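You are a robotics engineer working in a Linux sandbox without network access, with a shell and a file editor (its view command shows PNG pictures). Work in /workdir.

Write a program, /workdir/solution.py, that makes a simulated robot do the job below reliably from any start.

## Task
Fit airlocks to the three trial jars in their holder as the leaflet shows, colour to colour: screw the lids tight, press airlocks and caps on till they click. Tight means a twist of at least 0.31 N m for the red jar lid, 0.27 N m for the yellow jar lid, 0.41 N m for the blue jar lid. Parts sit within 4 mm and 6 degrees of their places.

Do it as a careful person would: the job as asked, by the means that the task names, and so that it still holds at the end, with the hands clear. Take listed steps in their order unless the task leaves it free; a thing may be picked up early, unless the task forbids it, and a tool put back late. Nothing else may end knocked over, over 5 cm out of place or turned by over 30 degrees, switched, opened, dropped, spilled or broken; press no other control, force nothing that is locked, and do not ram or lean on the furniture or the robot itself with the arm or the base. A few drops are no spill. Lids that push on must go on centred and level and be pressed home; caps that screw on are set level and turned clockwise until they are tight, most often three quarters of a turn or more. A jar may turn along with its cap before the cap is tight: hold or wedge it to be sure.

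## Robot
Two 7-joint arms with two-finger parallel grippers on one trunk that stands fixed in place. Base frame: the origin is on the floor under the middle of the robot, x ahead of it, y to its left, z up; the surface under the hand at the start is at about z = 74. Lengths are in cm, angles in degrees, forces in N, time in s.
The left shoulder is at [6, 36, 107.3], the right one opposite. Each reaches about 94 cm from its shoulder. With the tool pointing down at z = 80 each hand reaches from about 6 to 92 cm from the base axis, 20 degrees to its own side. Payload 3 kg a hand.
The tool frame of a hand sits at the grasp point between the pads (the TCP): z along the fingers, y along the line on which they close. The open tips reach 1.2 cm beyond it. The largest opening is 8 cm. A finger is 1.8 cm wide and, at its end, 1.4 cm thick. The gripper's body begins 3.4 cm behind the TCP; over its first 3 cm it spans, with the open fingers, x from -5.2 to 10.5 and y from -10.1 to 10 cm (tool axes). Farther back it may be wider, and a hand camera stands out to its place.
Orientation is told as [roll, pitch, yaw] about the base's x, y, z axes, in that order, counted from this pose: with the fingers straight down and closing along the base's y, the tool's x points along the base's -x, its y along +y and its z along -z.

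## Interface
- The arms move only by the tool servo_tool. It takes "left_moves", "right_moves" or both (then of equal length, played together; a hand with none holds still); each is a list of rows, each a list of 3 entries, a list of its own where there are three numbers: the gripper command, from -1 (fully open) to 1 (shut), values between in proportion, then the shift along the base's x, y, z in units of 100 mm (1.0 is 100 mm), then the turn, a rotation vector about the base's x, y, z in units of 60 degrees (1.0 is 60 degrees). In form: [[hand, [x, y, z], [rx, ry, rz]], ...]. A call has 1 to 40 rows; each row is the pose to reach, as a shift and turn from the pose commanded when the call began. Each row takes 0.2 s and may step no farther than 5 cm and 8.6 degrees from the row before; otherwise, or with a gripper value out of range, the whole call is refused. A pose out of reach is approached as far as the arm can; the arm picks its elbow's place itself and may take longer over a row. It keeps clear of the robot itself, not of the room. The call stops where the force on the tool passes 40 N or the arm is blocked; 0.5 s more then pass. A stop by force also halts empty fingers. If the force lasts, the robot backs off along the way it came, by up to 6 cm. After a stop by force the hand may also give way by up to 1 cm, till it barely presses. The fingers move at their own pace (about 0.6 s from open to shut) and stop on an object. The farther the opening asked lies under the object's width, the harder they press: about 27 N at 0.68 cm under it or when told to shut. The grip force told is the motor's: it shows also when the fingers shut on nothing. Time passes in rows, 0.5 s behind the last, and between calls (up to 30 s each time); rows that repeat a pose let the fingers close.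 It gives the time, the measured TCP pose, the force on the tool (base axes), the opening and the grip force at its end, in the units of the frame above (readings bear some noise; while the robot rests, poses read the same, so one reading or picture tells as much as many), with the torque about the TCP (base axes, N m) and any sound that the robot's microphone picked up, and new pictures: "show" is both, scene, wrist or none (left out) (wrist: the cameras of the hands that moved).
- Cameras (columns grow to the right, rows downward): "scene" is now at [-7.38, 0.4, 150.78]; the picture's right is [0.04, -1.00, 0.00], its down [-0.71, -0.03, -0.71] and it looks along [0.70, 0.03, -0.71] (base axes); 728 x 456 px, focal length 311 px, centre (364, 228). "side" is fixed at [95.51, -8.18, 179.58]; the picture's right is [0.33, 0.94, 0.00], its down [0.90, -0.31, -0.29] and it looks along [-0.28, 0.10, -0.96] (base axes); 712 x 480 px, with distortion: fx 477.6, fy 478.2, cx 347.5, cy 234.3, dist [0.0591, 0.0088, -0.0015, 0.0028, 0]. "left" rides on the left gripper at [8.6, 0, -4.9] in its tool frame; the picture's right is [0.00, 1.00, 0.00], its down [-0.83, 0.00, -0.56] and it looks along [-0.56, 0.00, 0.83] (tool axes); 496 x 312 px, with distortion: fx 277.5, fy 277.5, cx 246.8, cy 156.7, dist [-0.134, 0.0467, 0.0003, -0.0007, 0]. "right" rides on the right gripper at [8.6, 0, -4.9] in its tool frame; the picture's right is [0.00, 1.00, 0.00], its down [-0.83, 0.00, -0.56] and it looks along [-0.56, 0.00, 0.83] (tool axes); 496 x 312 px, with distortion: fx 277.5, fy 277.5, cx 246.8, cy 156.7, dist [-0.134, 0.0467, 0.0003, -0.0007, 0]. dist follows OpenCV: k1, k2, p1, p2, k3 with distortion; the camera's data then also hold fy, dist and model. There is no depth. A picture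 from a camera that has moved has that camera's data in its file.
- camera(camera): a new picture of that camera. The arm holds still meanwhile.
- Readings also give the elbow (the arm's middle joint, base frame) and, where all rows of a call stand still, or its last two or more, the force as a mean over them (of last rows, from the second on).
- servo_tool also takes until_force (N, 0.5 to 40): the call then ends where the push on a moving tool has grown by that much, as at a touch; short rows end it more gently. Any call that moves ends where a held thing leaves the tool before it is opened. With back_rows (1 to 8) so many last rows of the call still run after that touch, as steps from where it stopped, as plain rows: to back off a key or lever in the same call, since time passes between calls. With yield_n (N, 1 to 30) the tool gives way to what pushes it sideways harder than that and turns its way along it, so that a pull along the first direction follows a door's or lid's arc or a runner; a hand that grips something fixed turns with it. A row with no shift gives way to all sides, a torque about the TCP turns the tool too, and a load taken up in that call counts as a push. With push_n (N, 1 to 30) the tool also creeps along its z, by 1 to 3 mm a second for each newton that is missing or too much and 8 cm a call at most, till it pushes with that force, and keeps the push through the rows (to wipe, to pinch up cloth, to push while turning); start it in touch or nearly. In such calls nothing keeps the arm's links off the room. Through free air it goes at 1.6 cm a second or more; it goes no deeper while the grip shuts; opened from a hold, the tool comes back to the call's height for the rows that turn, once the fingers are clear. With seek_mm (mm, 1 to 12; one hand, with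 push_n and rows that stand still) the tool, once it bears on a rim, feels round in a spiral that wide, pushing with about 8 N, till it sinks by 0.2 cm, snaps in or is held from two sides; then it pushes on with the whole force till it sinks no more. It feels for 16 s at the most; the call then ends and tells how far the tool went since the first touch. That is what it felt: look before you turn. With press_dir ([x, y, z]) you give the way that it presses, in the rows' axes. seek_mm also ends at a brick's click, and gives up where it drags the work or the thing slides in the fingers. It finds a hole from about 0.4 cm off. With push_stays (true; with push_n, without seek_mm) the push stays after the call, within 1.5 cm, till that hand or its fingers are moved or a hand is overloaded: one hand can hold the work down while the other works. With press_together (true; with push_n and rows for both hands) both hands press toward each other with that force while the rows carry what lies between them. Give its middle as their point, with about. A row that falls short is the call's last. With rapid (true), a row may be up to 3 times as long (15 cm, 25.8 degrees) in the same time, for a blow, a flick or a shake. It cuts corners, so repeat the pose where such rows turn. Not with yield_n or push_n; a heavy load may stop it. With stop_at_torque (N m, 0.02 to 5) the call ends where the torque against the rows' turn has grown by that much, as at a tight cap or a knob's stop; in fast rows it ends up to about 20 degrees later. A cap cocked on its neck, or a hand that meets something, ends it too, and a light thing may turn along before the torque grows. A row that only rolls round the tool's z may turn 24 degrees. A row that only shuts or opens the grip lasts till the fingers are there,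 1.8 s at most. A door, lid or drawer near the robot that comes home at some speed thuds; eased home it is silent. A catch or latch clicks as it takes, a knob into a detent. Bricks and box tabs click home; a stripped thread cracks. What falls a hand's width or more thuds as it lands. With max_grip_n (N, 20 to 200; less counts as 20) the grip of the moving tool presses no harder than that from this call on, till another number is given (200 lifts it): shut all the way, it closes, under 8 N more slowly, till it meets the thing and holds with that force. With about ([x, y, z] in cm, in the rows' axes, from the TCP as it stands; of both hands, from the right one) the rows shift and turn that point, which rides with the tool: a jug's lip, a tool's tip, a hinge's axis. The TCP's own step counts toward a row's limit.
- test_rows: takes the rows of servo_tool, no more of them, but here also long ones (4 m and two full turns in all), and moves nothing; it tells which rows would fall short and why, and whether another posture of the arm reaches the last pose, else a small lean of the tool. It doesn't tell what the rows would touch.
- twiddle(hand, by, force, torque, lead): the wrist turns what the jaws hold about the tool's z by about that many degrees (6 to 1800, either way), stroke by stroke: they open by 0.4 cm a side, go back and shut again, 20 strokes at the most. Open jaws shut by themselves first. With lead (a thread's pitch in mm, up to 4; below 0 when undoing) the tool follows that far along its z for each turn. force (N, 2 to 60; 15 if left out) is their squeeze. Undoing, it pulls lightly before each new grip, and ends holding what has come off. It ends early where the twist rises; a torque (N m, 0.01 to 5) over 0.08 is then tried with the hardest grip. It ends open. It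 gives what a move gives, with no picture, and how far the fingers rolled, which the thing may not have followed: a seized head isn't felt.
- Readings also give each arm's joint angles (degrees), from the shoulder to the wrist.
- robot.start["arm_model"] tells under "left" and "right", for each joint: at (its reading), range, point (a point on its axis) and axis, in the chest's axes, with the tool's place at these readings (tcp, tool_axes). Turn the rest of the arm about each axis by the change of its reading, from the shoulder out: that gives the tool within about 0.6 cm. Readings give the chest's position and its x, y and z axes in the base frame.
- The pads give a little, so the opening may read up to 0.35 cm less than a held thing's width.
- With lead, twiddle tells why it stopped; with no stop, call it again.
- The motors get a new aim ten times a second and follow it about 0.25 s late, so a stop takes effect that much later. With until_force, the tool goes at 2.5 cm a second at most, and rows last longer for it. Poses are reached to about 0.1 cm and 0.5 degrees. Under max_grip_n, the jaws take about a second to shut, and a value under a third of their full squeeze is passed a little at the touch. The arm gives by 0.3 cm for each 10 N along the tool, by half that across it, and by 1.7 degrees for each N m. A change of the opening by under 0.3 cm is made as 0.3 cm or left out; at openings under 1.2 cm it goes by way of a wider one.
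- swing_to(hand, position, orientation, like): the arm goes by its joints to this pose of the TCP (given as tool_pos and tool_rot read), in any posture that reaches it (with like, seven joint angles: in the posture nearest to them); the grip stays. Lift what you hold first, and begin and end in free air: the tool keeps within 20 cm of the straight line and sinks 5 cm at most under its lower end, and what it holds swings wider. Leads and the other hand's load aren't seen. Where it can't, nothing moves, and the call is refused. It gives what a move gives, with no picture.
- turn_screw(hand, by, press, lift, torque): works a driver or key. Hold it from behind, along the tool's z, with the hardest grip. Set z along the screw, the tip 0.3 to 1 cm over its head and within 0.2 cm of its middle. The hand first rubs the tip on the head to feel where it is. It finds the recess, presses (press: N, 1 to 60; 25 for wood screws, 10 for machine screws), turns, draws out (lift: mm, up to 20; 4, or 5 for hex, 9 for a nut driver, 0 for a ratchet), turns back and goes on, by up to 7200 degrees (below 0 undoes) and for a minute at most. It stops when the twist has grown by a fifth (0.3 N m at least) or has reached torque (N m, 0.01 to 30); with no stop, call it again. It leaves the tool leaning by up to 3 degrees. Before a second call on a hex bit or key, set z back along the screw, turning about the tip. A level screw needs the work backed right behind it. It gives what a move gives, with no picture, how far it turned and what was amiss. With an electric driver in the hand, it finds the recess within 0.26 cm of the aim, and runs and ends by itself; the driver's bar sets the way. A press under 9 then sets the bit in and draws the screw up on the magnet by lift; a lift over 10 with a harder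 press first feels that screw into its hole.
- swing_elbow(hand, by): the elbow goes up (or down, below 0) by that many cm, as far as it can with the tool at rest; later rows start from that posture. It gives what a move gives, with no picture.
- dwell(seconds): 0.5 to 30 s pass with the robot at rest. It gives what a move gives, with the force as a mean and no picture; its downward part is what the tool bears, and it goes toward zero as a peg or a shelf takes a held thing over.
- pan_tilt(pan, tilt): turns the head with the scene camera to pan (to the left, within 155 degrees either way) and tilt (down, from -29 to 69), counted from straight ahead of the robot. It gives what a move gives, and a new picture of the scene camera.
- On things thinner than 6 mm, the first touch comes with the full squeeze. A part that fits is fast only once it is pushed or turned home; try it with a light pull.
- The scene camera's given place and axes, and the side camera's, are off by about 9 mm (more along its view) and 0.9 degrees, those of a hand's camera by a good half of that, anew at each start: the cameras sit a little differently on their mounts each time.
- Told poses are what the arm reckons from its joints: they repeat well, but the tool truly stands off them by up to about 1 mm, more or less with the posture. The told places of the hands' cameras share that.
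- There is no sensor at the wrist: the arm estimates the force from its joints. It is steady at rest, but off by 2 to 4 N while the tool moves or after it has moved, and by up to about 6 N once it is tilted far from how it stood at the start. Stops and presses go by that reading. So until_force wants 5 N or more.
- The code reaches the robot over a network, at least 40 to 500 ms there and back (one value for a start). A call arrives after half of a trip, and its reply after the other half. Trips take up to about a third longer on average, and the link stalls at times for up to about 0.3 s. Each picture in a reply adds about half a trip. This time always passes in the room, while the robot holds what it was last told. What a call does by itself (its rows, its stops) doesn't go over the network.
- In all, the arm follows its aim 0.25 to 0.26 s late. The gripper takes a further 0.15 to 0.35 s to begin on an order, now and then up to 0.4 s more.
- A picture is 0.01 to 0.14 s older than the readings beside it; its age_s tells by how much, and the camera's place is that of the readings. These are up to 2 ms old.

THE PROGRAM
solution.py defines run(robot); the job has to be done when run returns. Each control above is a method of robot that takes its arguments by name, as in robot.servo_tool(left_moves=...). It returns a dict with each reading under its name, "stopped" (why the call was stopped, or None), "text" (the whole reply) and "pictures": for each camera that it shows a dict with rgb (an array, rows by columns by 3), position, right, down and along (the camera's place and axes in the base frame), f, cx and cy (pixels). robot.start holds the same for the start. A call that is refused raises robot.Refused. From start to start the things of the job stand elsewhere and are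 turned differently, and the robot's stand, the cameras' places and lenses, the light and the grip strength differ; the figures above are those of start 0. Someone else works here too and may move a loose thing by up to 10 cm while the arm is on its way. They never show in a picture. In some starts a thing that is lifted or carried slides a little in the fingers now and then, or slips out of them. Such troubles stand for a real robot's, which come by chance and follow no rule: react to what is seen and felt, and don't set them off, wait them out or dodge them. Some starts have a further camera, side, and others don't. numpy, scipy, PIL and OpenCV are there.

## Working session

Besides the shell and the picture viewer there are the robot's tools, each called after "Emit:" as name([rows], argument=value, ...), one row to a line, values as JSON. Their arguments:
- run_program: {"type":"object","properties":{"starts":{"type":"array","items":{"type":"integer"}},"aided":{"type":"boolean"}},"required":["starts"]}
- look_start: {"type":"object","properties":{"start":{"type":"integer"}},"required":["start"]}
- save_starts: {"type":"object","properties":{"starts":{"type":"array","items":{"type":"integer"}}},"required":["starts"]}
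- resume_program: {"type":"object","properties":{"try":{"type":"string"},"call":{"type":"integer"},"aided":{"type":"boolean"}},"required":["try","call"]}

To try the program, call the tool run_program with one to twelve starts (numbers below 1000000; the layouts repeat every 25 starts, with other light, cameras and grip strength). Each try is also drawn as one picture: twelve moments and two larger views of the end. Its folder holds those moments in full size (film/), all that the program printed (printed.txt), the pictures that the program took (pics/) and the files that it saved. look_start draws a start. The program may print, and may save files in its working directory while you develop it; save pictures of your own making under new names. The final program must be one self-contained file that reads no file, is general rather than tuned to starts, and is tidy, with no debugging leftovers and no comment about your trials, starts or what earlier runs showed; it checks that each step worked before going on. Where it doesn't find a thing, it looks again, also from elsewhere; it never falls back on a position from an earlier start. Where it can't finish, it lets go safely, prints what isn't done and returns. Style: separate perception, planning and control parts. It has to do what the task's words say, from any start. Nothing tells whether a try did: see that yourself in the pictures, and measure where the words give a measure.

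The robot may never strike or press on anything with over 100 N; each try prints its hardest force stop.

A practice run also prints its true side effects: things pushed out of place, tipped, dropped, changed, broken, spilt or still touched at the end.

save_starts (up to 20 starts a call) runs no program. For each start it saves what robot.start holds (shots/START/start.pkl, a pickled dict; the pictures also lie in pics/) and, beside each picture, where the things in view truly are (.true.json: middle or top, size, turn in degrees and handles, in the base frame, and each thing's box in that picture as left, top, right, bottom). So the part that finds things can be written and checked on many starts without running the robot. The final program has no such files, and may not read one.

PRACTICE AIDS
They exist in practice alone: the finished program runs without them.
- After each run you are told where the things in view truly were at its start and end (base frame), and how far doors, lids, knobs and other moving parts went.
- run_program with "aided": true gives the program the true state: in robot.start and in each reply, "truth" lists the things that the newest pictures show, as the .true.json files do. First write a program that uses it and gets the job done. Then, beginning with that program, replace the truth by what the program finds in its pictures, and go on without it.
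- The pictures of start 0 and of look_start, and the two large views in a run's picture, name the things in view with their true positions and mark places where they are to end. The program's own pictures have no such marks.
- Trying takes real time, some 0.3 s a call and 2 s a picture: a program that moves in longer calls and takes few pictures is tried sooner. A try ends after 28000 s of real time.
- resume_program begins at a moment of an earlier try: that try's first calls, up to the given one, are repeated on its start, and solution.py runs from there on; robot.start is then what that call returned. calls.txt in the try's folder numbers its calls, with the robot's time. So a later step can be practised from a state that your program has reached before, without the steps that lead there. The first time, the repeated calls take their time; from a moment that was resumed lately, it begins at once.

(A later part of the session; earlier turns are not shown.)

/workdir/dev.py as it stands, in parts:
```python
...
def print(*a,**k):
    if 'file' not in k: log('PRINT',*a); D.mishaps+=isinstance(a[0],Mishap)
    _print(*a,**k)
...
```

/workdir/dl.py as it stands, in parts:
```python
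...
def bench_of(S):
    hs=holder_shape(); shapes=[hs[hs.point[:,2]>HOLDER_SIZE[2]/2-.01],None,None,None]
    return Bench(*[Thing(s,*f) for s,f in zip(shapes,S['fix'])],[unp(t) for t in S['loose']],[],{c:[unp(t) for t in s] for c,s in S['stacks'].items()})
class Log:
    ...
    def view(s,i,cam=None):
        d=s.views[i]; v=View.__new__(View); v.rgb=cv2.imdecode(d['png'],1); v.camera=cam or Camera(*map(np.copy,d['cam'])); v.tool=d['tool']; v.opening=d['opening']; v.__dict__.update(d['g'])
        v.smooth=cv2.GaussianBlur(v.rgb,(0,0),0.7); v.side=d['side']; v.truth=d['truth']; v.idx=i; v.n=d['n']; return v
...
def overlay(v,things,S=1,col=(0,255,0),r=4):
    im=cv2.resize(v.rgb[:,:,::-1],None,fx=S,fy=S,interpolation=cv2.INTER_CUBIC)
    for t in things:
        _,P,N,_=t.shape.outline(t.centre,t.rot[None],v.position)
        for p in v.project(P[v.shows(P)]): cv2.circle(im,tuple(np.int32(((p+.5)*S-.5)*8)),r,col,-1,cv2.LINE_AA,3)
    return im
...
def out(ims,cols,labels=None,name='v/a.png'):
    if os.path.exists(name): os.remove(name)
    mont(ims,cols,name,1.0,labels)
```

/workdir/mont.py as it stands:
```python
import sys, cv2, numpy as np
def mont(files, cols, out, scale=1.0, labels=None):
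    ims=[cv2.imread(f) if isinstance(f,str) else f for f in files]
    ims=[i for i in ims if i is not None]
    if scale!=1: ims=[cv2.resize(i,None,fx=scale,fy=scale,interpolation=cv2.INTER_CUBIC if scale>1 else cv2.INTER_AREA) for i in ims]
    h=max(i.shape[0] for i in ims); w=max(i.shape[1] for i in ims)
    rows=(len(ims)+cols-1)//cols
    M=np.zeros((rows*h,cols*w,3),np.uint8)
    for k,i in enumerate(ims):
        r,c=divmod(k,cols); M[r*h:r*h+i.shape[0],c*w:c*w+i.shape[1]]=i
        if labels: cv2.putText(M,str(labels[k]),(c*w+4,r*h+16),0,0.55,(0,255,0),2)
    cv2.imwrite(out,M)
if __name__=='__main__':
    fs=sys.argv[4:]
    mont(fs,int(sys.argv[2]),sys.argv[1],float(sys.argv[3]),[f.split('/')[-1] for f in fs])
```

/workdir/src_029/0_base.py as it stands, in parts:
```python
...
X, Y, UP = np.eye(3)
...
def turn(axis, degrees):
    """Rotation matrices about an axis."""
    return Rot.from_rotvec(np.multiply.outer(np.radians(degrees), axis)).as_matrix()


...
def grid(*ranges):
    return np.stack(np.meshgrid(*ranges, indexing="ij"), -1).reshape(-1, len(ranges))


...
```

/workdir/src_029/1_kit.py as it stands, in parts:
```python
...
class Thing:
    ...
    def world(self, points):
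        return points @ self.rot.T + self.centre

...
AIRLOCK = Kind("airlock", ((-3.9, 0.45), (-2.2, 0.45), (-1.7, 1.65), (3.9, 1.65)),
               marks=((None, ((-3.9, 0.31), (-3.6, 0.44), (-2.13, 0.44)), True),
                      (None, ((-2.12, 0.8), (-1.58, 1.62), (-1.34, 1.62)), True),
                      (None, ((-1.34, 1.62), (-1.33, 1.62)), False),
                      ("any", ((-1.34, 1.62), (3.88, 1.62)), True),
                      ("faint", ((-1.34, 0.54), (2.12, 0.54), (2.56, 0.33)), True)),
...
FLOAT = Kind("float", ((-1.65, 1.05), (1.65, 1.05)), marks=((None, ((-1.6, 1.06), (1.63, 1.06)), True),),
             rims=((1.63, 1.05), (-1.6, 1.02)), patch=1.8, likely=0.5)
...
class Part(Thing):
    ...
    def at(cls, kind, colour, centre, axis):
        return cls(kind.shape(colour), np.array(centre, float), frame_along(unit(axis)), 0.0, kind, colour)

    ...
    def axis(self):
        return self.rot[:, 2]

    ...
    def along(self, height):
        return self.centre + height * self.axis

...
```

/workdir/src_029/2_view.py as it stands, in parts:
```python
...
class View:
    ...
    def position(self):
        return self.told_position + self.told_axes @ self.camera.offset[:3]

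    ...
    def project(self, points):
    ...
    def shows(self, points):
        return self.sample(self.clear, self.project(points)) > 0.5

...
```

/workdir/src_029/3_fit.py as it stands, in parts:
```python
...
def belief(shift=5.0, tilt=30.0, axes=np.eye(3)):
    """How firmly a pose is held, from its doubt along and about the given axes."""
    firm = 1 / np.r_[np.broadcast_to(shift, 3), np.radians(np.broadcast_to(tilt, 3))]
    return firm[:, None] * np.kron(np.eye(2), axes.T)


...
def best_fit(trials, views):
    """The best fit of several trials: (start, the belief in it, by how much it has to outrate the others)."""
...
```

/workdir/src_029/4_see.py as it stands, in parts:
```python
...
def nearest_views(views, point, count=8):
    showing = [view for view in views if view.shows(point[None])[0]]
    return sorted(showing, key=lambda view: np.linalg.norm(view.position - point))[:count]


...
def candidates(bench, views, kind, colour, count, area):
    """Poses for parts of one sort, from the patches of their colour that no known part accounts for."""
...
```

View /workdir/runs/029_start236/film.png

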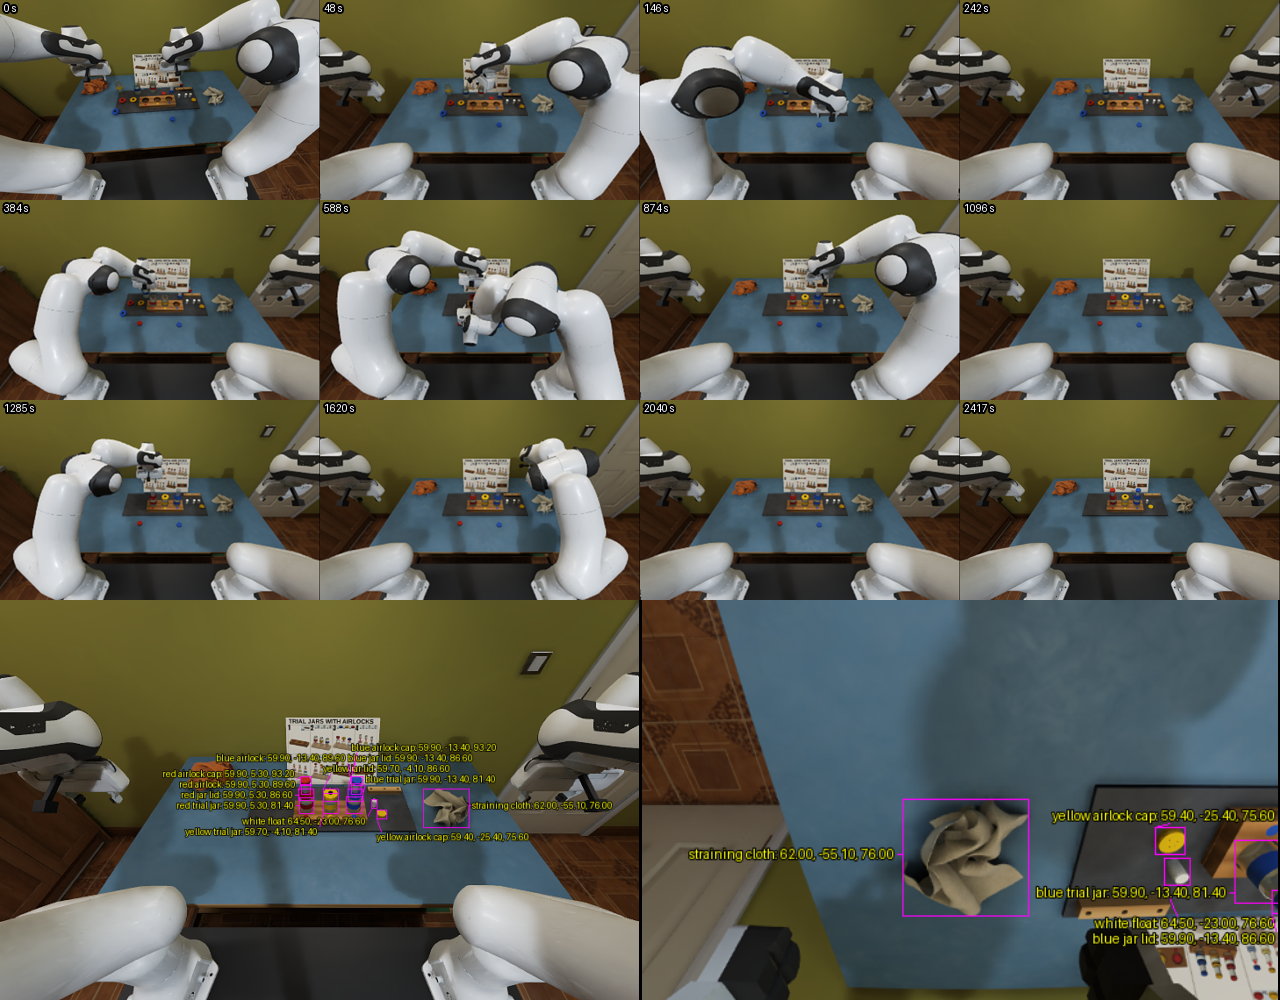

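```bash
cd /workdir; grep -E "fixtures|yellow airlock|calibrate" runs/029_start236/dev.txt | cut -c1-220 | head -20; cat t49.py | head -40; ls runs/029_start236 runs/029_start236/film
```

```text
[40 76s w102] calibrate 18 views r0.93 [59.02 -3.96 76.8 ] None
[40 76s w144] fixtures [(0.71, array([ 4.98,  0.01, -2.3 ])), (0.83, array([ 13.96, -24.92,  -0.6 ])), (0.63, array([27.93, -2.1 , 10.25]))]
[427 896s w1568]  review yellow airlock r0.26 at [58.59 -4.2  89.07] t103.0
[527 1165s w1918]  review yellow airlock r0.28 at [58.55 -2.18 89.32] t93.1
[626 1442s w2276]  review yellow airlock r0.20 at [59.99 -3.88 89.6 ] t0.1
[726 1714s w2628]  review yellow airlock r0.25 at [58.7  -4.19 88.98] t101.2
[826 2008s w3001]  review yellow airlock r0.26 at [59.8  -3.59 90.  ] t17.1
from dl import *
start=pickle.load(open('shots/0/start.pkl','rb')); K=Kinematics(start,'right')
L=Log('020_start11'); B=bench_of(L.states[0]); part=Part.at(AIRLOCK,'yellow',[93.95,-23.55,75.95],[.926,.377,0])
sheet=B.leaflet
def sd(P):
    l=sheet.local(P); return np.maximum(l[...,0]-.5,-l[...,1]-21)
def clear(P):
    d=sd(P)
    under=sheet.local(P)[...,0]>0
    d=np.minimum(d,np.where(under&(P[...,0]<98.5),-17.8-P[...,1],9))
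    d=np.minimum(d,102.6-P[...,0]); 
    d=np.minimum(d,P[...,2]-74-.3*((P[...,1]>-27.3)&(P[...,0]<98.3)))
    d=np.minimum(d,box_distance(B.mat,MAT_SIZE,P)); d=np.minimum(d,box_distance(B.rack,RACK_SIZE,P))
    return d.min(-1)
PP=surface(PALM,1.0); F0=spun(part,360)[0]
def make(fam,p):
    roll,slant,skew,h,short,side=p
    side=1 if side>0 else -1
    if fam=='len':
        g=lengthwise(.85+.25*abs(skew)/30,short,6.1+.4*abs(skew)/30,skew,0,side,0); g=replace(g,rot=g.rot@turn(Y,h)@turn(X,slant)); op=8
    else:
        g=across(AIRLOCK,h,slant,side,short)
        if fam=='stem': g=replace(g,width=.9)
        g=replace(g,rot=g.rot@turn(UP,skew)); op=7 if fam=='across' else 3
    F=F0@turn(UP,roll); return part.centre+F@g.offset,F@g.rot,op
lim={'len':[(-90,90),(-25,25),(-38,38),(-50,50),(.5,1.8),(-1,1)],'across':[(-90,90),(60,175),(-80,0),(-1.5,3.6),(0,.9),(-1,1)],'stem':[(-90,90),(60,180),(-90,0),(-4.0,-3.2),(0,.6),(-1,1)]}
rng=np.random.default_rng(0)
for fam,l in lim.items():
    lo,hi=np.array(l).T
    def score(X):
        M=[make(fam,p) for p in X]; P,R,O=map(np.array,zip(*M))
        c=np.minimum(clear(placed(PP,P,R)),clear(placed(finger_points(O),P,R))+.15)
        c=np.minimum(c,part.distance(placed(PP,P,R)).min(1))
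        q,st=K.solve(P,R); miss=np.linalg.norm(K.forward(q)[0]-P,axis=1)
        head=P-21*R[:,:,2]; far=np.linalg.norm((head-[6,-36,107.3]),axis=1)
        return np.where(np.isfinite(st),c,np.minimum(c,0)-1-np.maximum(far-80,0)),P,R
    X_=rng.uniform(lo,hi,(2500,6))
    for it in range(13):
        s,P,R=score(X_); k=np.argsort(-s)[:30]; el=X_[k]
        if it==12:
runs/029_start236:
calls.txt
dev.txt
film
film.png
log.pkl
pics
printed.txt
solution.py

runs/029_start236/film:
00_0s.png
01_48s.png
02_146s.png
03_242s.png
04_384s.png
05_588s.png
06_874s.png
07_1096s.png
08_1285s.png
09_1620s.png
10_2040s.png
11_2417s.png
```

```bash
cd /workdir; export OMP_NUM_THREADS=1; python3 - <<'EOF'
from dl import *
L=Log('029_start236'); P=np.array([94,-23.5,76.]); C=[]
for i in range(len(L.views)):
    v=L.view(i)
    if v.shows(P[None])[0] and v.position[1]<-27: C.append((np.linalg.norm(v.position-P),i,v.position.round()))
C.sort(key=lambda c:c[0]); print(C[:14])
seen=[];ims=[];lab=[]
for d,i,p in C:
    if any(np.linalg.norm(p-q)<5 for q in seen): continue
    seen.append(p); v=L.view(i); im=cv2.resize(v.rgb[:,:,::-1],None,fx=1.3,fy=1.3); cv2.circle(im,tuple(np.int32(v.project(P[None])[0]*1.3)),22,(0,255,0),1); ims.append(im); lab.append(f'{i} {p}')
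    if len(ims)==6: break
out(ims,2,lab)
EOF
ls runs | grep -E "start(11|36|61|86|111|136)$"; ls runs/020_start11/pics | wc -l
```

```text
[(np.float64(17.449390414590784), 73, array([ 84., -28.,  89.])), (np.float64(38.659061077427516), 260, array([ 77., -36., 108.])), (np.float64(38.696057011947616), 134, array([ 77., -36., 108.])), (np.float64(40.52726526276991), 244, array([ 81., -54.,  99.])), (np.float64(40.52785734469868), 202, array([ 80., -54.,  99.])), (np.float64(40.55734506790246), 118, array([ 81., -54.,  99.])), (np.float64(40.560873640435624), 160, array([ 80., -54.,  99.])), (np.float64(40.56358193458978), 286, array([ 80., -54.,  99.])), (np.float64(40.60501072617005), 40, array([ 80., -54.,  99.])), (np.float64(42.472399084861664), 93, array([ 73., -51., 100.])), (np.float64(42.51660884997427), 219, array([ 73., -51., 100.])), (np.float64(44.43507560490137), 177, array([ 67., -49., 100.])), (np.float64(44.498846052453985), 15, array([ 68., -49., 101.])), (np.float64(45.39352556606083), 178, array([ 59., -30., 104.]))]
020_start11
56
```

View /workdir/v/a.png

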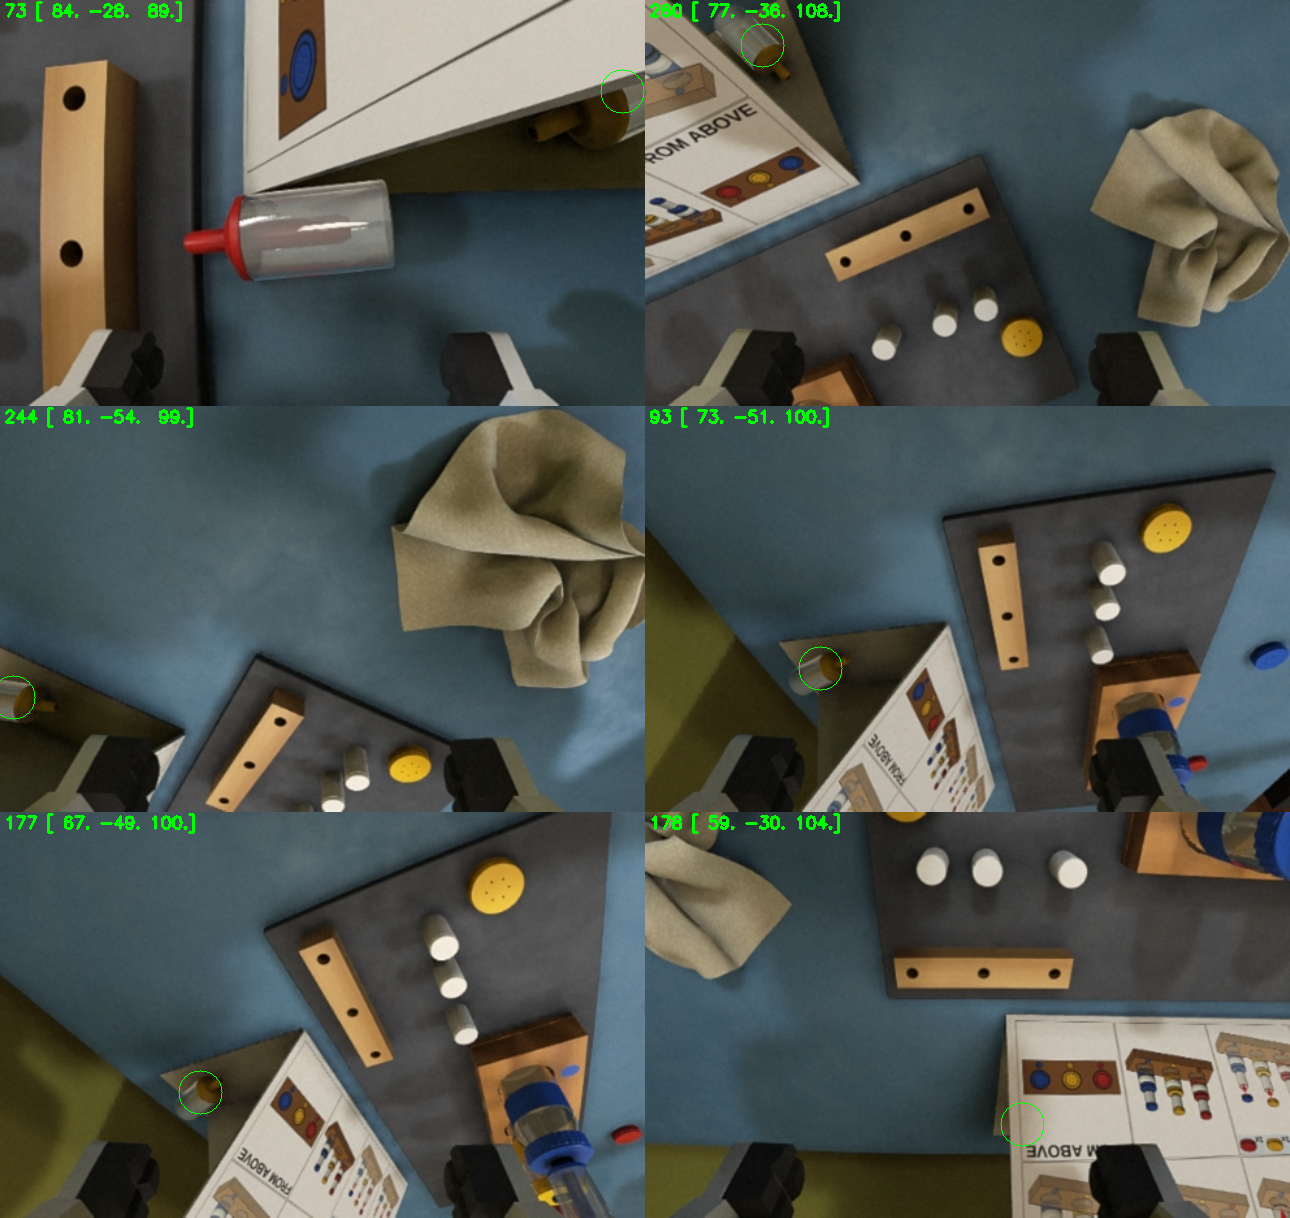

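```bash
cd /workdir; grep -c REFUSED runs/029_*/dev.txt | tr '\n' ' '; echo; grep -E "posture differs|MOVE off|DEVERR|no clear" runs/029_*/dev.txt | cut -c1-200; grep -h " way " runs/029_*/dev.txt | awk '{print $NF}' | sort | uniq -c | tr '\n' ' '; grep -E " way .* free (-|0|1)" runs/029_*/dev.txt | cut -c1-80; awk '/PLAN .* airlock/{p=1} p' runs/029_start245/dev.txt | grep -v -E " base v| tw | way |hollow|review|fitted v|REFUSED|heard" | cut -c1-170 | head -60
```

```text
runs/029_start236/dev.txt:1 runs/029_start245/dev.txt:2 runs/029_start246/dev.txt:0 runs/029_start247/dev.txt:2 runs/029_start248/dev.txt:1 runs/029_start249/dev.txt:0 runs/029_start251/dev.txt:2 runs/029_start252/dev.txt:2 runs/029_start253/dev.txt:0 runs/029_start254/dev.txt:1 
runs/029_start236/dev.txt:[52 142s w341] swing posture differs [ 48.  -0.  -2. 141. -29.  50. -53.] [34.7, -0.5, 11.4, 141.0, -29.2, 50.0, -53.1]
runs/029_start236/dev.txt:[212 500s w860]   MOVE off [-0.03  0.03 -0.49] let_go [0.2 0.1 1.3]
runs/029_start236/dev.txt:[440 953s w1658] swing posture differs [ 48.  -0.  -2. 141. -29.  50. -53.] [34.6, -0.3, 11.5, 140.8, -29.4, 50.2, -52.7]
runs/029_start236/dev.txt:[639 1492s w2343] swing posture differs [ 48.  -0.  -2. 141. -29.  50. -53.] [30.9, -0.5, 15.1, 140.9, -29.1, 49.9, -53.0]
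runs/029_start236/dev.txt:[739 1781s w2721] swing posture differs [ 48.  -0.  -2. 141. -29.  50. -53.] [34.3, -0.4, 11.8, 140.9, -29.4, 50.0, -52.7]
runs/029_start236/dev.txt:[839 2076s w3091] swing posture differs [ 48.  -0.  -2. 141. -29.  50. -53.] [32.5, -0.3, 13.5, 140.9, -29.5, 49.9, -52.5]
runs/029_start245/dev.txt:[144 335s w669]   MOVE off [-0.04  0.17 -0.47] let_go [-2.3  0.3 -1. ]
runs/029_start245/dev.txt:[168 389s w747]   MOVE off [ 0.    0.09 -0.44] let_go [-1.8  0.9 -0.9]
runs/029_start245/dev.txt:[193 443s w838]   MOVE off [-0.17  0.14 -0.46] let_go [-1.6  0.  -1.5]
runs/029_start246/dev.txt:[183 397s w906]   MOVE off [-0.08  0.06 -0.44] let_go [1.6 0.1 0.1]
runs/029_start246/dev.txt:[207 443s w988]   MOVE off [-0.16 -0.06 -0.42] let_go [ 2.  -1.5  1.2]
runs/029_start246/dev.txt:[231 490s w1074]   MOVE off [-0.16  0.08 -0.43] let_go [ 2.4 -0.1  0.5]
runs/029_start246/dev.txt:[254 525s w1137]   MOVE off [0.15 0.28 0.27] tighten [1.3 0.7 0.1]
runs/029_start246/dev.txt:[297 593s w1262]   MOVE off [ 0.09 -0.33 -0.26] tighten [-1.6  1.8 -2.2]
runs/029_start247/dev.txt:[119 253s w563]   MOVE off [-0.15  0.22 -0.53] let_go [ 0.1  0.3 -0.1]
runs/029_start247/dev.txt:[144 305s w632]   MOVE off [-0.12  0.35 -0.61] let_go [ 0.1  0.4 -2.5]
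runs/029_start247/dev.txt:[168 355s w731]   MOVE off [-0.02  0.16 -0.62] let_go [-0.3  0.6 -1.3]
runs/029_start248/dev.txt:[138 261s w624]   MOVE off [-0.12  0.17 -0.46] let_go [-0.3 -0.5 -0.8]
runs/029_start248/dev.txt:[189 359s w768]   MOVE off [-0.14  0.02 -0.51] let_go [ 0.2 -1.2  0.7]
runs/029_start248/dev.txt:[214 410s w860]   MOVE off [ 0.02  0.15 -0.49] let_go [-0.3 -1.3  0. ]
runs/029_start249/dev.txt:[141 280s w683]   MOVE off [-0.07  0.14 -0.59] let_go [-0.6  2.4 -1.7]
runs/029_start249/dev.txt:[165 326s w757]   MOVE off [-0.04  0.03 -0.51] let_go [ 0.3  0.5 -1.8]
runs/029_start249/dev.txt:[205 396s w886]   MOVE off [-0.25 -0.14 -0.55] let_go [ 0.4  0.  -2.8]
runs/029_start251/dev.txt:[139 326s w628]   MOVE off [-0.1  -0.01 -0.54] let_go [-1.4 -1.1 -0.4]
runs/029_start251/dev.txt:[163 378s w721]   MOVE off [-0.08  0.07 -0.43] let_go [-1.6  0.1 -0.8]
runs/029_start251/dev.txt:[187 430s w816]   MOVE off [-0.07  0.15 -0.4 ] let_go [-1.6  0.2  0.2]
runs/029_start252/dev.txt:[136 283s w643]   MOVE off [-0.14  0.09 -0.41] let_go [ 0.2  1.  -1.7]
runs/029_start252/dev.txt:[160 331s w710]   MOVE off [-0.22  0.13 -0.58] let_go [ 1.1 -0.1 -1.3]
runs/029_start252/dev.txt:[184 380s w798]   MOVE off [-0.1   0.17 -0.56] let_go [ 0.3 -0.3 -1.4]
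runs/029_start252/dev.txt:[327 701s w1395] swing posture differs [  23.   62.   11.   26.   39.  105. -100.] [18.4, 63.0, 26.4, 27.1, 26.0, 102.9, -97.9]
runs/029_start253/dev.txt:[169 366s w734]   MOVE off [-0.14  0.11 -0.49] let_go [-0.6  1.1 -0.8]
runs/029_start253/dev.txt:[196 418s w829]   MOVE off [-0.07  0.17 -0.44] let_go [-0.6  1.5 -0.1]
runs/029_start254/dev.txt:[140 303s w703]   MOVE off [-0.15  0.06 -0.38] let_go [-0.9 -0.4  0.3]
runs/029_start254/dev.txt:[188 403s w889]   MOVE off [-0.23  0.04 -0.46] let_go [ 0.  -0.1  1.3]
      1 101.93]       1 102.09]       1 102.0]       1 108.03]       2 114.03]       2 117.95]       1 97.98]       1 98.02]       1 98.0]       1 airlock     106 n2      11 n4 [260 558s w1052] PLAN 0.3s blue airlock -> blue right cost 0.70 open 4.9 w3.3 off [0.  0.  2.4] slant 80 lean 10
[266 575s w1069]  rest v47 blue airlock r0.86 at [ 64.97 -16.98  76.65] t90.0 moved [-0.58 -0.06  0.  ] 1
[268 579s w1074]   feel 10 short 1.15 [ 64.98 -19.55  77.78] F [ 0.1 -0.6 -0.3] None
[280 607s w1108] find_parts 1s v48..51 1/1 
      blue airlock r0.72 at [ 64.95 -16.9   76.65] t90.0
[280 607s w1109] PLAN 0.7s yellow airlock -> yellow right cost 0.93 open 4.9 w3.3 off [0.6 0.  2.4] slant 80 lean 12
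[284 614s w1117]  rest v52 yellow airlock r0.65 at [ 64.28 -23.84  76.65] t90.0 moved [-1.59 -0.2  -0.  ] 3
[284 614s w1118] PLAN 0.9s yellow airlock -> yellow right cost 0.58 open 4.9 w3.3 off [0.  0.  2.4] slant 80 lean 10
[288 621s w1126]  rest v53 yellow airlock r0.63 at [ 64.31 -23.85  76.65] t90.0 moved [ 0.04 -0.01 -0.  ] 0
[290 625s w1129]   feel 10 short 0.11 [ 64.56 -26.19  76.7 ] F [ 0.9 -1.7 -0.8] None
[291 627s w1133]   shut 3.13/3.30 F42.0
[297 641s w1164]  held v54 yellow airlock r0.59 at [59.8   1.06 93.88] t0.6 moved [ 0.02 -0.03 -0.04] 0.7 w3.13
[299 646s w1174]   feel 7 short 0.52 [59.82  1.05 92.19] F [ 0.8 -3.2 -1. ] yellow airlock r0.59 at [59.82  1.05 89.81] t0.1
[300 650s w1185]   feel 22 short 1.47 [59.86  1.07 92.06] F [ 0.4 -2.5 -0.8] yellow airlock r0.59 at [59.86  1.07 89.68] t0.1
[303 653s w1192] PLAN 0.4s blue airlock -> blue right cost 0.45 open 4.9 w3.3 off [0.6 0.  2.4] slant 50 lean 41
[308 665s w1205]  rest v56 blue airlock r0.75 at [ 64.86 -16.94  76.65] t90.0 moved [-0.09 -0.04  0.  ] 24
[308 665s w1207] PLAN 1.1s blue airlock -> blue right cost 0.42 open 4.9 w3.3 off [0.  0.  2.4] slant 70 lean 20
[312 673s w1215]  rest v57 blue airlock r0.82 at [ 64.84 -16.97  76.65] t90.0 moved [-0.03 -0.03  0.  ] 0
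[314 677s w1222]   feel 10 short 0.06 [ 63.89 -19.2   76.59] F [ 2.4 -0.2 -1.1] None
[315 679s w1224]   shut 3.13/3.30 F42.1
[321 693s w1255]  held v58 blue airlock r0.73 at [59.92 -8.58 93.77] t0.9 moved [ 0.15 -0.01  0.05] 0.6 w3.13
[323 698s w1265]   feel 7 short 0.54 [59.82 -8.51 92.41] F [ 0.7 -1.3  2.2] blue airlock r0.73 at [59.89 -8.57 89.84] t0.4
[324 701s w1276]   feel 22 short 1.52 [59.89 -8.48 92.33] F [-0.2 -1.5  3. ] blue airlock r0.73 at [59.96 -8.55 89.76] t0.6
[327 705s w1284] PLAN 0.4s red airlock -> red left cost 0.35 open 4.9 w3.3 off [0.  0.  2.4] slant 60 lean 30
[333 718s w1348]  rest v60 red airlock r0.21 at [89.49 50.59 75.65] t90.0 moved [ 0.38 -0.28 -0.  ] 0
[333 718s w1348] PRINT the red airlock isn't where it was
[344 744s w1487] find_parts 5s v61..64 1/1 
      red airlock r0.38 at [86.38 50.59 79.3 ] t0.0
[344 744s w1488] PLAN 1.3s red airlock -> red left cost 0.00 open 4.9 w3.3 off [0.  0.  2.4] slant 30 lean 30
[348 757s w1503]  rest v65 red airlock r0.11 at [86.38 50.55 79.3 ] t0.0 moved [-0.01 -0.04 -0.  ] 0
[348 757s w1503] PRINT the red airlock isn't where it was
[357 779s w1536] find_parts 2s v66..69 0/1
[396 858s w1660] find_parts 11s v70..87 7/7 
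      red cap r0.91 at [43.79 19.91 74.6 ] t0.0 
      blue cap r0.88 at [ 62.18 -36.46  74.6 ] t0.0 
      yellow cap r0.88 at [ 56.81 -29.12  75.6 ] t0.0 
      red airlock r0.70 at [ 69.62 -19.86  76.65] t90.0 
      white float r0.81 at [ 66.31 -31.64  76.65] t0.0 
      white float r0.78 at [ 79.11 -21.19  75.04] t90.0 
      white float r0.70 at [ 78.83 -28.64  75.04] t90.0
[399 878s w1680]  rest v88 white float r0.67 at [ 79.14 -21.26  75.04] t90.0 moved [ 0.03 -0.07 -0.  ] 1
[401 882s w1685]  rest v89 white float r0.61 at [ 78.85 -28.67  75.04] t90.0 moved [ 0.02 -0.03 -0.  ] 0
[401 882s w1718] PLAN 25.6s red airlock -> None right cost 1.87 open 8.0 w6.5 off [0.5 0.  1.1] slant 80 lean 14
[405 916s w1748]  rest v90 red airlock r0.75 at [ 69.64 -19.87  76.64] t90.0 moved [ 0.01 -0.01 -0.  ] 0
[407 919s w1752]   feel 10 short 0.01 [ 69.36 -18.79  77.14] F [ 4.3  0.2 -2.6] None
[408 921s w1755]   shut 6.29/6.50 F42.0
[410 924s w1761]  held v91 red airlock r0.86 at [ 69.67 -19.89  79.69] t90.1 moved [ 0.02  0.03 -0.01] 0.2 w6.29
[414 935s w1781]   feel 6 short 0.57 [56.78 28.05 77.21] F [ 1.4 -0.8 -2.7] red airlock r0.86 at [57.92 28.07 76.72] t90.0
[416 938s w1787] PLAN 1.2s red airlock -> red right cost 0.34 open 4.9 w3.3 off [0.  0.  2.4] slant 50 lean 40
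[421 948s w1798]  rest v92 red airlock r0.79 at [57.86 27.75 76.65] t90.0 moved [-0.07 -0.32  0.  ] 0
[423 952s w1801]   feel 10 short 0.08 [55.51 27.81 76.61] F [ 3.7  0.9 -2.1] None
[424 954s w1803]   shut 3.23/3.30 F42.2
[430 966s w1825]  held v93 red airlock r0.84 at [59.88 10.45 93.94] t0.6 moved [0.04 0.   0.01] 0.4 w3.23
[432 971s w1831]   feel 7 short 0.49 [59.99 10.36 92.17] F [ 3.4  1.4 -0.9] red airlock r0.84 at [59.95 10.37 89.78] t0.2
[433 975s w1841]   feel 22 short 1.49 [59.97 10.42 92.06] F [ 2.3  0.3 -1.1] red airlock r0.84 at [59.92 10.43 89.67] t0.3
[436 979s w1853] PLAN 3.2s white float -> blue right cost 1.77 open 3.7 w2.1 off [0.4 0.  1.7] slant 90 lean 0
[442 994s w1867]  rest v95 white float r0.75 at [ 78.89 -28.66  75.04] t90.0 moved [ 0.04  0.01 -0.  ] 0
[444 998s w1871]   feel 10 short 0.08 [ 80.56 -28.63  75.52] F [ 1.8 -1.   0.2] None
[445 999s w1873]   shut 1.97/2.10 F42.2
[451 1011s w1897]  held v96 white float r0.72 at [60.02 -8.58 97.65] t0.4 moved [-0.02  0.   -0.05] 0.4 w1.97
```

```bash
cd /workdir; export OMP_NUM_THREADS=1; sed -n 1,19p runs/029_start245/dev.txt | cut -c1-120 | grep -E "find_parts|airlock"; python3 - <<'EOF'
from dl import *
L=Log('029_start245'); S=L.states[0]; B=bench_of(S); V=[L.view(i) for i in range(18)]
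red=[p for p in B.loose if p.kind is AIRLOCK and p.colour=='red'][0]; B.loose=[p for p in B.loose if p.kind not in (FLOAT,) and p.kind is not AIRLOCK]
area=B.holder.world(grid(np.arange(-34,38,.6),np.arange(-66,66,.6),[0]))[:,:2]
for c in ('red','yellow'):
    C=candidates(B,V,AIRLOCK,c,1,area)
    for p in sorted(C,key=lambda p:-p.rating)[:6]: print(p,round(p.rating,2),p.centre,p.axis)
    if c=='red': R=sorted(C,key=lambda p:-p.rating)
P=np.array([68.7,-23.7,78.2]); ims=[]
near=[p for p in R if np.linalg.norm(p.centre-P)<4][:1]
for v in nearest_views(V,P,6):
    im=overlay(v,near,3); u=np.int32(v.project(P[None])[0]*3); im=cv2.copyMakeBorder(im,200,200,200,200,0); ims.append(im[u[1]+20:u[1]+380,u[0]:u[0]+400])
out(ims,3)
EOF
```

```text
[40 80s w293] find_parts 37s v0..17 15/15 
      blue airlock r0.73 at [ 65.55 -16.92  76.65] t90.0 
      yellow airlock r0.52 at [ 65.87 -23.64  76.65] t90.0 
      red airlock r0.41 at [89.11 50.87 75.65] t90.0 
red airlock 0.43 [ 68.72 -23.56  76.65] [-0.98  0.2   0.  ]
red airlock 0.38 [ 68.96 -23.51  76.65] [-0.97 -0.26 -0.  ]
red airlock 0.38 [88.89 50.37 75.65] [-0.83 -0.56  0.  ]
red airlock 0.37 [ 68.73 -23.53  76.65] [-0.76  0.65  0.  ]
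red airlock 0.36 [ 68.71 -23.16  76.84] [-0.98 -0.18 -0.05]
red airlock 0.35 [78.72 57.92 75.65] [-0.99 -0.17  0.  ]
yellow airlock 0.49 [ 65.4  -23.69  76.65] [ 0.09 -1.   -0.  ]
yellow airlock 0.41 [ 65.66 -23.58  76.66] [ 0.25 -0.97  0.  ]
yellow airlock 0.4 [ 57.61 -30.86  77.08] [ 0.53 -0.37  0.76]
yellow airlock 0.36 [ 67.1  -23.04  76.65] [ 0.93 -0.37  0.  ]
yellow airlock 0.36 [ 64.38 -21.88  79.3 ] [-0.  0.  1.]
yellow airlock 0.35 [ 64.91 -56.32  75.85] [-0.97  0.16  0.18]
```

View /workdir/v/a.png

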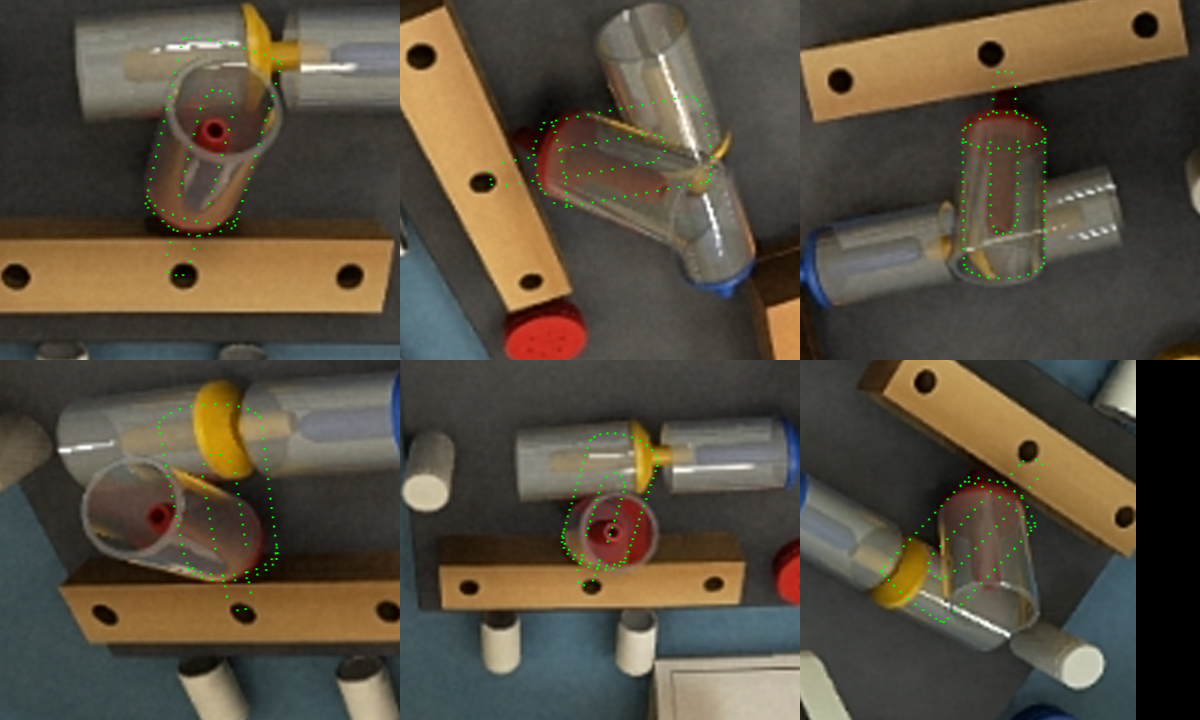

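```bash
cd /workdir; export OMP_NUM_THREADS=1; cat > t56.py <<'EOF'
from dl import *
import time
L=Log('029_start245'); S=L.states[0]; B=bench_of(S); V=[L.view(i) for i in range(18)]
B.loose=[p for p in B.loose if p.kind not in (FLOAT,) and p.kind is not AIRLOCK]
area=B.holder.world(grid(np.arange(-34,38,.6),np.arange(-66,66,.6),[0]))[:,:2]
P=np.array([68.7,-23.7,78.2]); W=nearest_views(V,P)
for tl in (35,45,55,65):
    p=best_fit([(Part.at(AIRLOCK,'red',P,turn(Y,-tl)@UP),belief(1,15),0)],W); print(tl,p.rating,p.centre,p.axis,p.along(-1.9))
_e=explain
def explain(kind,colour,seed,bench,views):
    r=list(_e(kind,colour,seed,bench,views)); print('seed',seed,[(round(p.rating,2),p.axis.round(1).tolist()) for p in r] if np.linalg.norm(seed-P)<6 else max(p.rating for p in r)); return r
t=time.time(); C=candidates(B,V,AIRLOCK,'red',1,area); print(time.time()-t)
EOF
python3 t56.py; cat src/3_fit.py
```

```text
35 0.5031993774844326 [ 68.68 -23.75  77.51] [-0.63  0.06  0.78] [ 69.88 -23.86  76.04]
45 0.4999589787992024 [ 68.69 -23.73  77.47] [-0.64  0.06  0.77] [ 69.91 -23.85  76.02]
55 0.5049230449220857 [ 68.68 -23.77  77.54] [-0.69  0.12  0.71] [ 70.   -24.    76.19]
65 0.507537091233252 [ 68.7  -23.78  77.56] [-0.7   0.12  0.71] [ 70.03 -24.    76.21]
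15.292149305343628
# ======================================================================== perception: fitting shapes

@dataclass
class Match:
    """A thing's outline in one view, and where the picture's edges lie from it."""
    point: np.ndarray
    normal: np.ndarray
    offset: np.ndarray
    weight: np.ndarray
    pixel: np.ndarray  # cm to a pixel


def match_edges(thing, view, reach):
    _, point, normal, tone = thing.shape.outline(thing.centre, thing.rot[None], view.position)
    shown = view.shows(point) & ((tone != "faint") | (reach < 0.45))
    if shown.sum() < 6:
        return None
    point, normal, tone = point[shown], normal[shown], np.where(tone == "faint", "any", tone)[shown]
    pixel = view.depth(point) / view.focal[0]
    span = int(np.clip(2 * reach / pixel.mean(), 4, 120))
    steps = np.arange(-span - 4, span + 5) / 2
    start = view.project(point)
    at = start[:, None] + (view.project(point + normal * pixel[:, None]) - start)[:, None] * steps[:, None]
    rgb, inside = view.sample(view.smooth, at), np.zeros(at.shape[:2])
    inside[tone == "any"] = -0.1 * steps
    for name in set(tone) - {"any"}:
        inside[tone == name] = view.sample(view.tones[name], at[tone == name])
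    change = np.linalg.norm(rgb[:, 5:-3] - rgb[:, 3:-5], axis=2)
    gate = np.clip(inside[:, :-8] - inside[:, 8:], 0, 1) * view.sample(view.clear, at[:, 4:-4])
    rows, steps = np.arange(len(point)), steps[4:-4]
    best = np.argmax((change * np.sqrt(gate) * np.exp(-2 * (steps / span) ** 2))[:, 1:-1], 1) + 1
    for _ in range(2):
        best = np.clip(best + np.argmax([change[rows, best + k] for k in (-1, 0, 1)], 0) - 1, 1, len(steps) - 2)
    before, peak, after = (change[rows, best + k] for k in (-1, 0, 1))
    shift = np.clip(0.25 * (after - before) / np.maximum(2 * peak - before - after, 1e-6), -0.5, 0.5)
    weight = ramp(gate[rows, best], 0.04, 0.25) * ramp(peak, 0.008, 0.03)
    return Match(point, normal, (steps[best] + shift) * pixel, weight, pixel)


def belief(shift=5.0, tilt=30.0, axes=np.eye(3)):
    """How firmly a pose is held, from its doubt along and about the given axes."""
    firm = 1 / np.r_[np.broadcast_to(shift, 3), np.radians(np.broadcast_to(tilt, 3))]
    return firm[:, None] * np.kron(np.eye(2), axes.T)


def fit(items, reaches, cameras=()):
    """Moves things, and cameras on their mounts, till the outlines lie on the pictures' edges.

    Each item is (thing, the views of it, the belief in its present pose).
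    """
    things = [thing for thing, _, _ in items]
    starts = [(thing.centre, thing.rot) for thing in things]
    size = 6 * (len(things) + len(cameras))
    slot = {id(item): slice(6 * k, 6 * k + 6) for k, item in enumerate([*things, *cameras])}
    for reach in reaches:
        held, drift = np.zeros((size, size)), np.zeros(size)
        for (thing, _, firm), (centre, rot) in zip(items, starts):
            at = slot[id(thing)]
            held[at, at] = firm
            drift[at] = np.r_[thing.centre - centre, Rot.from_matrix(thing.rot @ rot.T).as_rotvec()]
        for camera in cameras:
            at = slot[id(camera)]
            held[at, at], drift[at] = belief(0.5, 0.5), camera.offset
        rows, offsets, weights, scales = [], [], [], []
        for thing, view in ((thing, view) for thing, views, _ in items for view in views):
            edges = match_edges(thing, view, reach)
            if edges is None:
                continue
            row = np.zeros((len(edges.point), size))
            row[:, slot[id(thing)]] = np.c_[edges.normal, np.cross(edges.point - thing.centre, edges.normal)]
            if id(view.camera) in slot:
                lever = np.cross(edges.point - view.position, edges.normal)
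                row[:, slot[id(view.camera)]] = -np.c_[edges.normal @ view.axes, lever @ view.axes]
            doubt = 0.03 + 0.6 * edges.pixel
            rows.append(row)
            offsets.append(edges.offset)
            weights.append(edges.weight * min(1, 30 / len(row)) / doubt ** 2)
            scales.append(np.maximum(doubt, reach / 4))
        if not rows:
            return
        rows, offsets, weights, scales = map(np.concatenate, (rows, offsets, weights, scales))
        step = np.zeros(size)
        for loose in (4, 2, 1, 1):
            robust = weights / (1 + ((offsets - rows @ step) / (loose * scales)) ** 2) ** 2
            step = np.linalg.solve((rows.T * robust) @ rows + held.T @ held,
                                   rows.T @ (robust * offsets) - held.T @ held @ drift)
        for thing in things:
            move = step[slot[id(thing)]]
            thing.centre, thing.rot = thing.centre + move[:3], Rot.from_rotvec(move[3:]).as_matrix() @ thing.rot
        for camera in cameras:
            camera.offset = camera.offset + step[slot[id(camera)]]


def rate(thing, views):
    """The share of a thing's outline that lies on edges, in the views that show it best."""
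    shares, counts = [], []
    for view in views:
        edges = match_edges(thing, view, 0.25)
        if edges is not None:
            near = np.exp(-0.5 * (edges.offset / (0.07 + 0.6 * edges.pixel)) ** 2)
            shares.append(np.mean(edges.weight * near))
            counts.append(len(near))
    if not shares:
        return 0.0
    weight = np.array(counts) * (0.2 + np.array(shares))
    return float(np.average(shares, weights=weight) * weight.sum() / (weight.sum() + 3))


def best_fit(trials, views):
    """The best fit of several trials: (start, the belief in it, by how much it has to outrate the others)."""
    fits = []
    for start, firm, handicap in trials:
        part = replace(start)
        fit([(part, views, firm)], (0.8, 0.7, 0.5, 0.4, 0.3, 0.25))
        part.rating = rate(part, views)
        fits.append((part.rating - handicap, part))
    return max(fits, key=lambda pair: pair[0])[1]


def vote(views, tone, points, window=0.0):
    """How much the surroundings of the points have a tone, over the views that show them; and their number."""
    total, count = np.zeros(len(points)), np.zeros(len(points))
    for view in views:
        pixels = view.project(points)
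        shown = view.sample(view.clear, pixels) > 0.5
        if shown.any():
            size = int(window * view.focal[0] / np.median(view.depth(points[shown]))) | 1
            total += shown * view.sample(cv2.blur(view.tones[tone] & view.clear, (size, size)), pixels)
            count += shown
    return total / (count + 0.3), count


def peaks(points, values, least, apart, count):
    """The points with the highest values, no two of them close together."""
    found, values = [], values.copy()
    while len(found) < count and len(values) and values.max() > least:
        found.append(points[values.argmax()])
        values[np.linalg.norm(points - found[-1], axis=1) < apart] = -np.inf
    return found


def contrast(shape, rots, centres, views, gap):
    """For each centre and rotation, how much more of its tone lies just inside the outline than outside."""
    middle = centres.mean(0)
    total, count = np.zeros((len(centres), len(rots))), np.full(len(rots), 8.0)
    for view in views:
        which, point, normal, tone = shape.outline(middle, rots, view.position)
        shown = view.shows(point) & (tone != "faint")
        shifts = np.float32(view.project(centres) - view.project(middle))[:, None]
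        count += np.bincount(which[shown], minlength=len(rots))
        for name in set(tone[shown]):
            use = shown & (tone == name)
            image = view.smooth if name == "any" else view.tones[name]
            inside, outside = (view.sample(image, shifts + np.float32(view.project(point[use] + side * normal[use])))
                               for side in (-gap, gap))
            gain = 0.5 * ramp(np.abs(inside - outside).sum(-1), 0.03, 0.2) if name == "any" else inside - outside
            present, first = np.unique(which[use], return_index=True)
            total[:, present] += np.add.reduceat(gain, first, axis=1)
    return total / count
```

```bash
cd /workdir; export OMP_NUM_THREADS=1; sed -i 's/^t=time.time(); C=/import dl; dl.explain=explain\nt=time.time(); C=/' t56.py; python3 t56.py | tail -10 | cut -c1-250;  grep -h -E "^      (red|yellow|blue) airlock r" runs/02[6-9]*/dev.txt | awk '{print $3}' | sort | uniq -c | head -24 | tr '\n' ' '
```

```text
65 0.507537091233252 [ 68.7  -23.78  77.56] [-0.7   0.12  0.71] [ 70.03 -24.    76.21]
seed [ 70.59 -23.59  75.6 ] [(0.28, [-0.0, 0.0, 1.0]), (0.43, [-1.0, 0.2, 0.0]), (np.float64(0.34), [-0.8, 0.3, 0.5]), (np.float64(0.32), [-0.5, -0.6, 0.6]), (np.float64(0.17), [0.3, 0.9, 0.4])]
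seed [ 69.39 -21.79  77.4 ] [(0.27, [-0.0, -0.0, 1.0]), (0.38, [-1.0, -0.3, -0.0]), (np.float64(0.36), [-1.0, -0.2, -0.1]), (np.float64(0.26), [-0.4, 0.4, 0.8]), (np.float64(0.32), [-0.5, -0.8, 0.4])]
seed [90.34 50.83 75.6 ] 0.3781872802146399
seed [ 68.79 -25.99  76.6 ] [(0.27, [0.0, 0.0, 1.0]), (0.37, [-0.8, 0.7, 0.0]), (np.float64(0.32), [-0.4, 0.6, 0.7]), (np.float64(0.27), [0.0, 1.0, 0.1]), (np.float64(0.29), [-0.7, 0.7, 0.2])]
seed [87.94 49.03 77.4 ] 0.32364685612851074
seed [ 67.59 -23.59  77.4 ] [(0.3, [0.0, 0.0, 1.0]), (0.34, [-0.3, 1.0, 0.0]), (np.float64(0.34), [-0.5, 0.3, 0.8]), (np.float64(0.29), [0.9, 0.5, -0.1]), (np.float64(0.31), [-0.3, 0.9, -0.3])]
seed [80.73 56.82 77.4 ] 0.34521724637265483
seed [81.33 58.62 75.6 ] 0.3334963416569922
15.75989842414856
      1 r0.38       1 r0.40       1 r0.41       1 r0.47       1 r0.48       1 r0.49       2 r0.50       1 r0.51       3 r0.52       2 r0.53       6 r0.54       7 r0.55       3 r0.56       4 r0.57       5 r0.58       3 r0.59       3 r0.60       4 r0.61       4 r0.62      10 r0.63       5 r0.64       7 r0.65       7 r0.66       3 r0.67 
```

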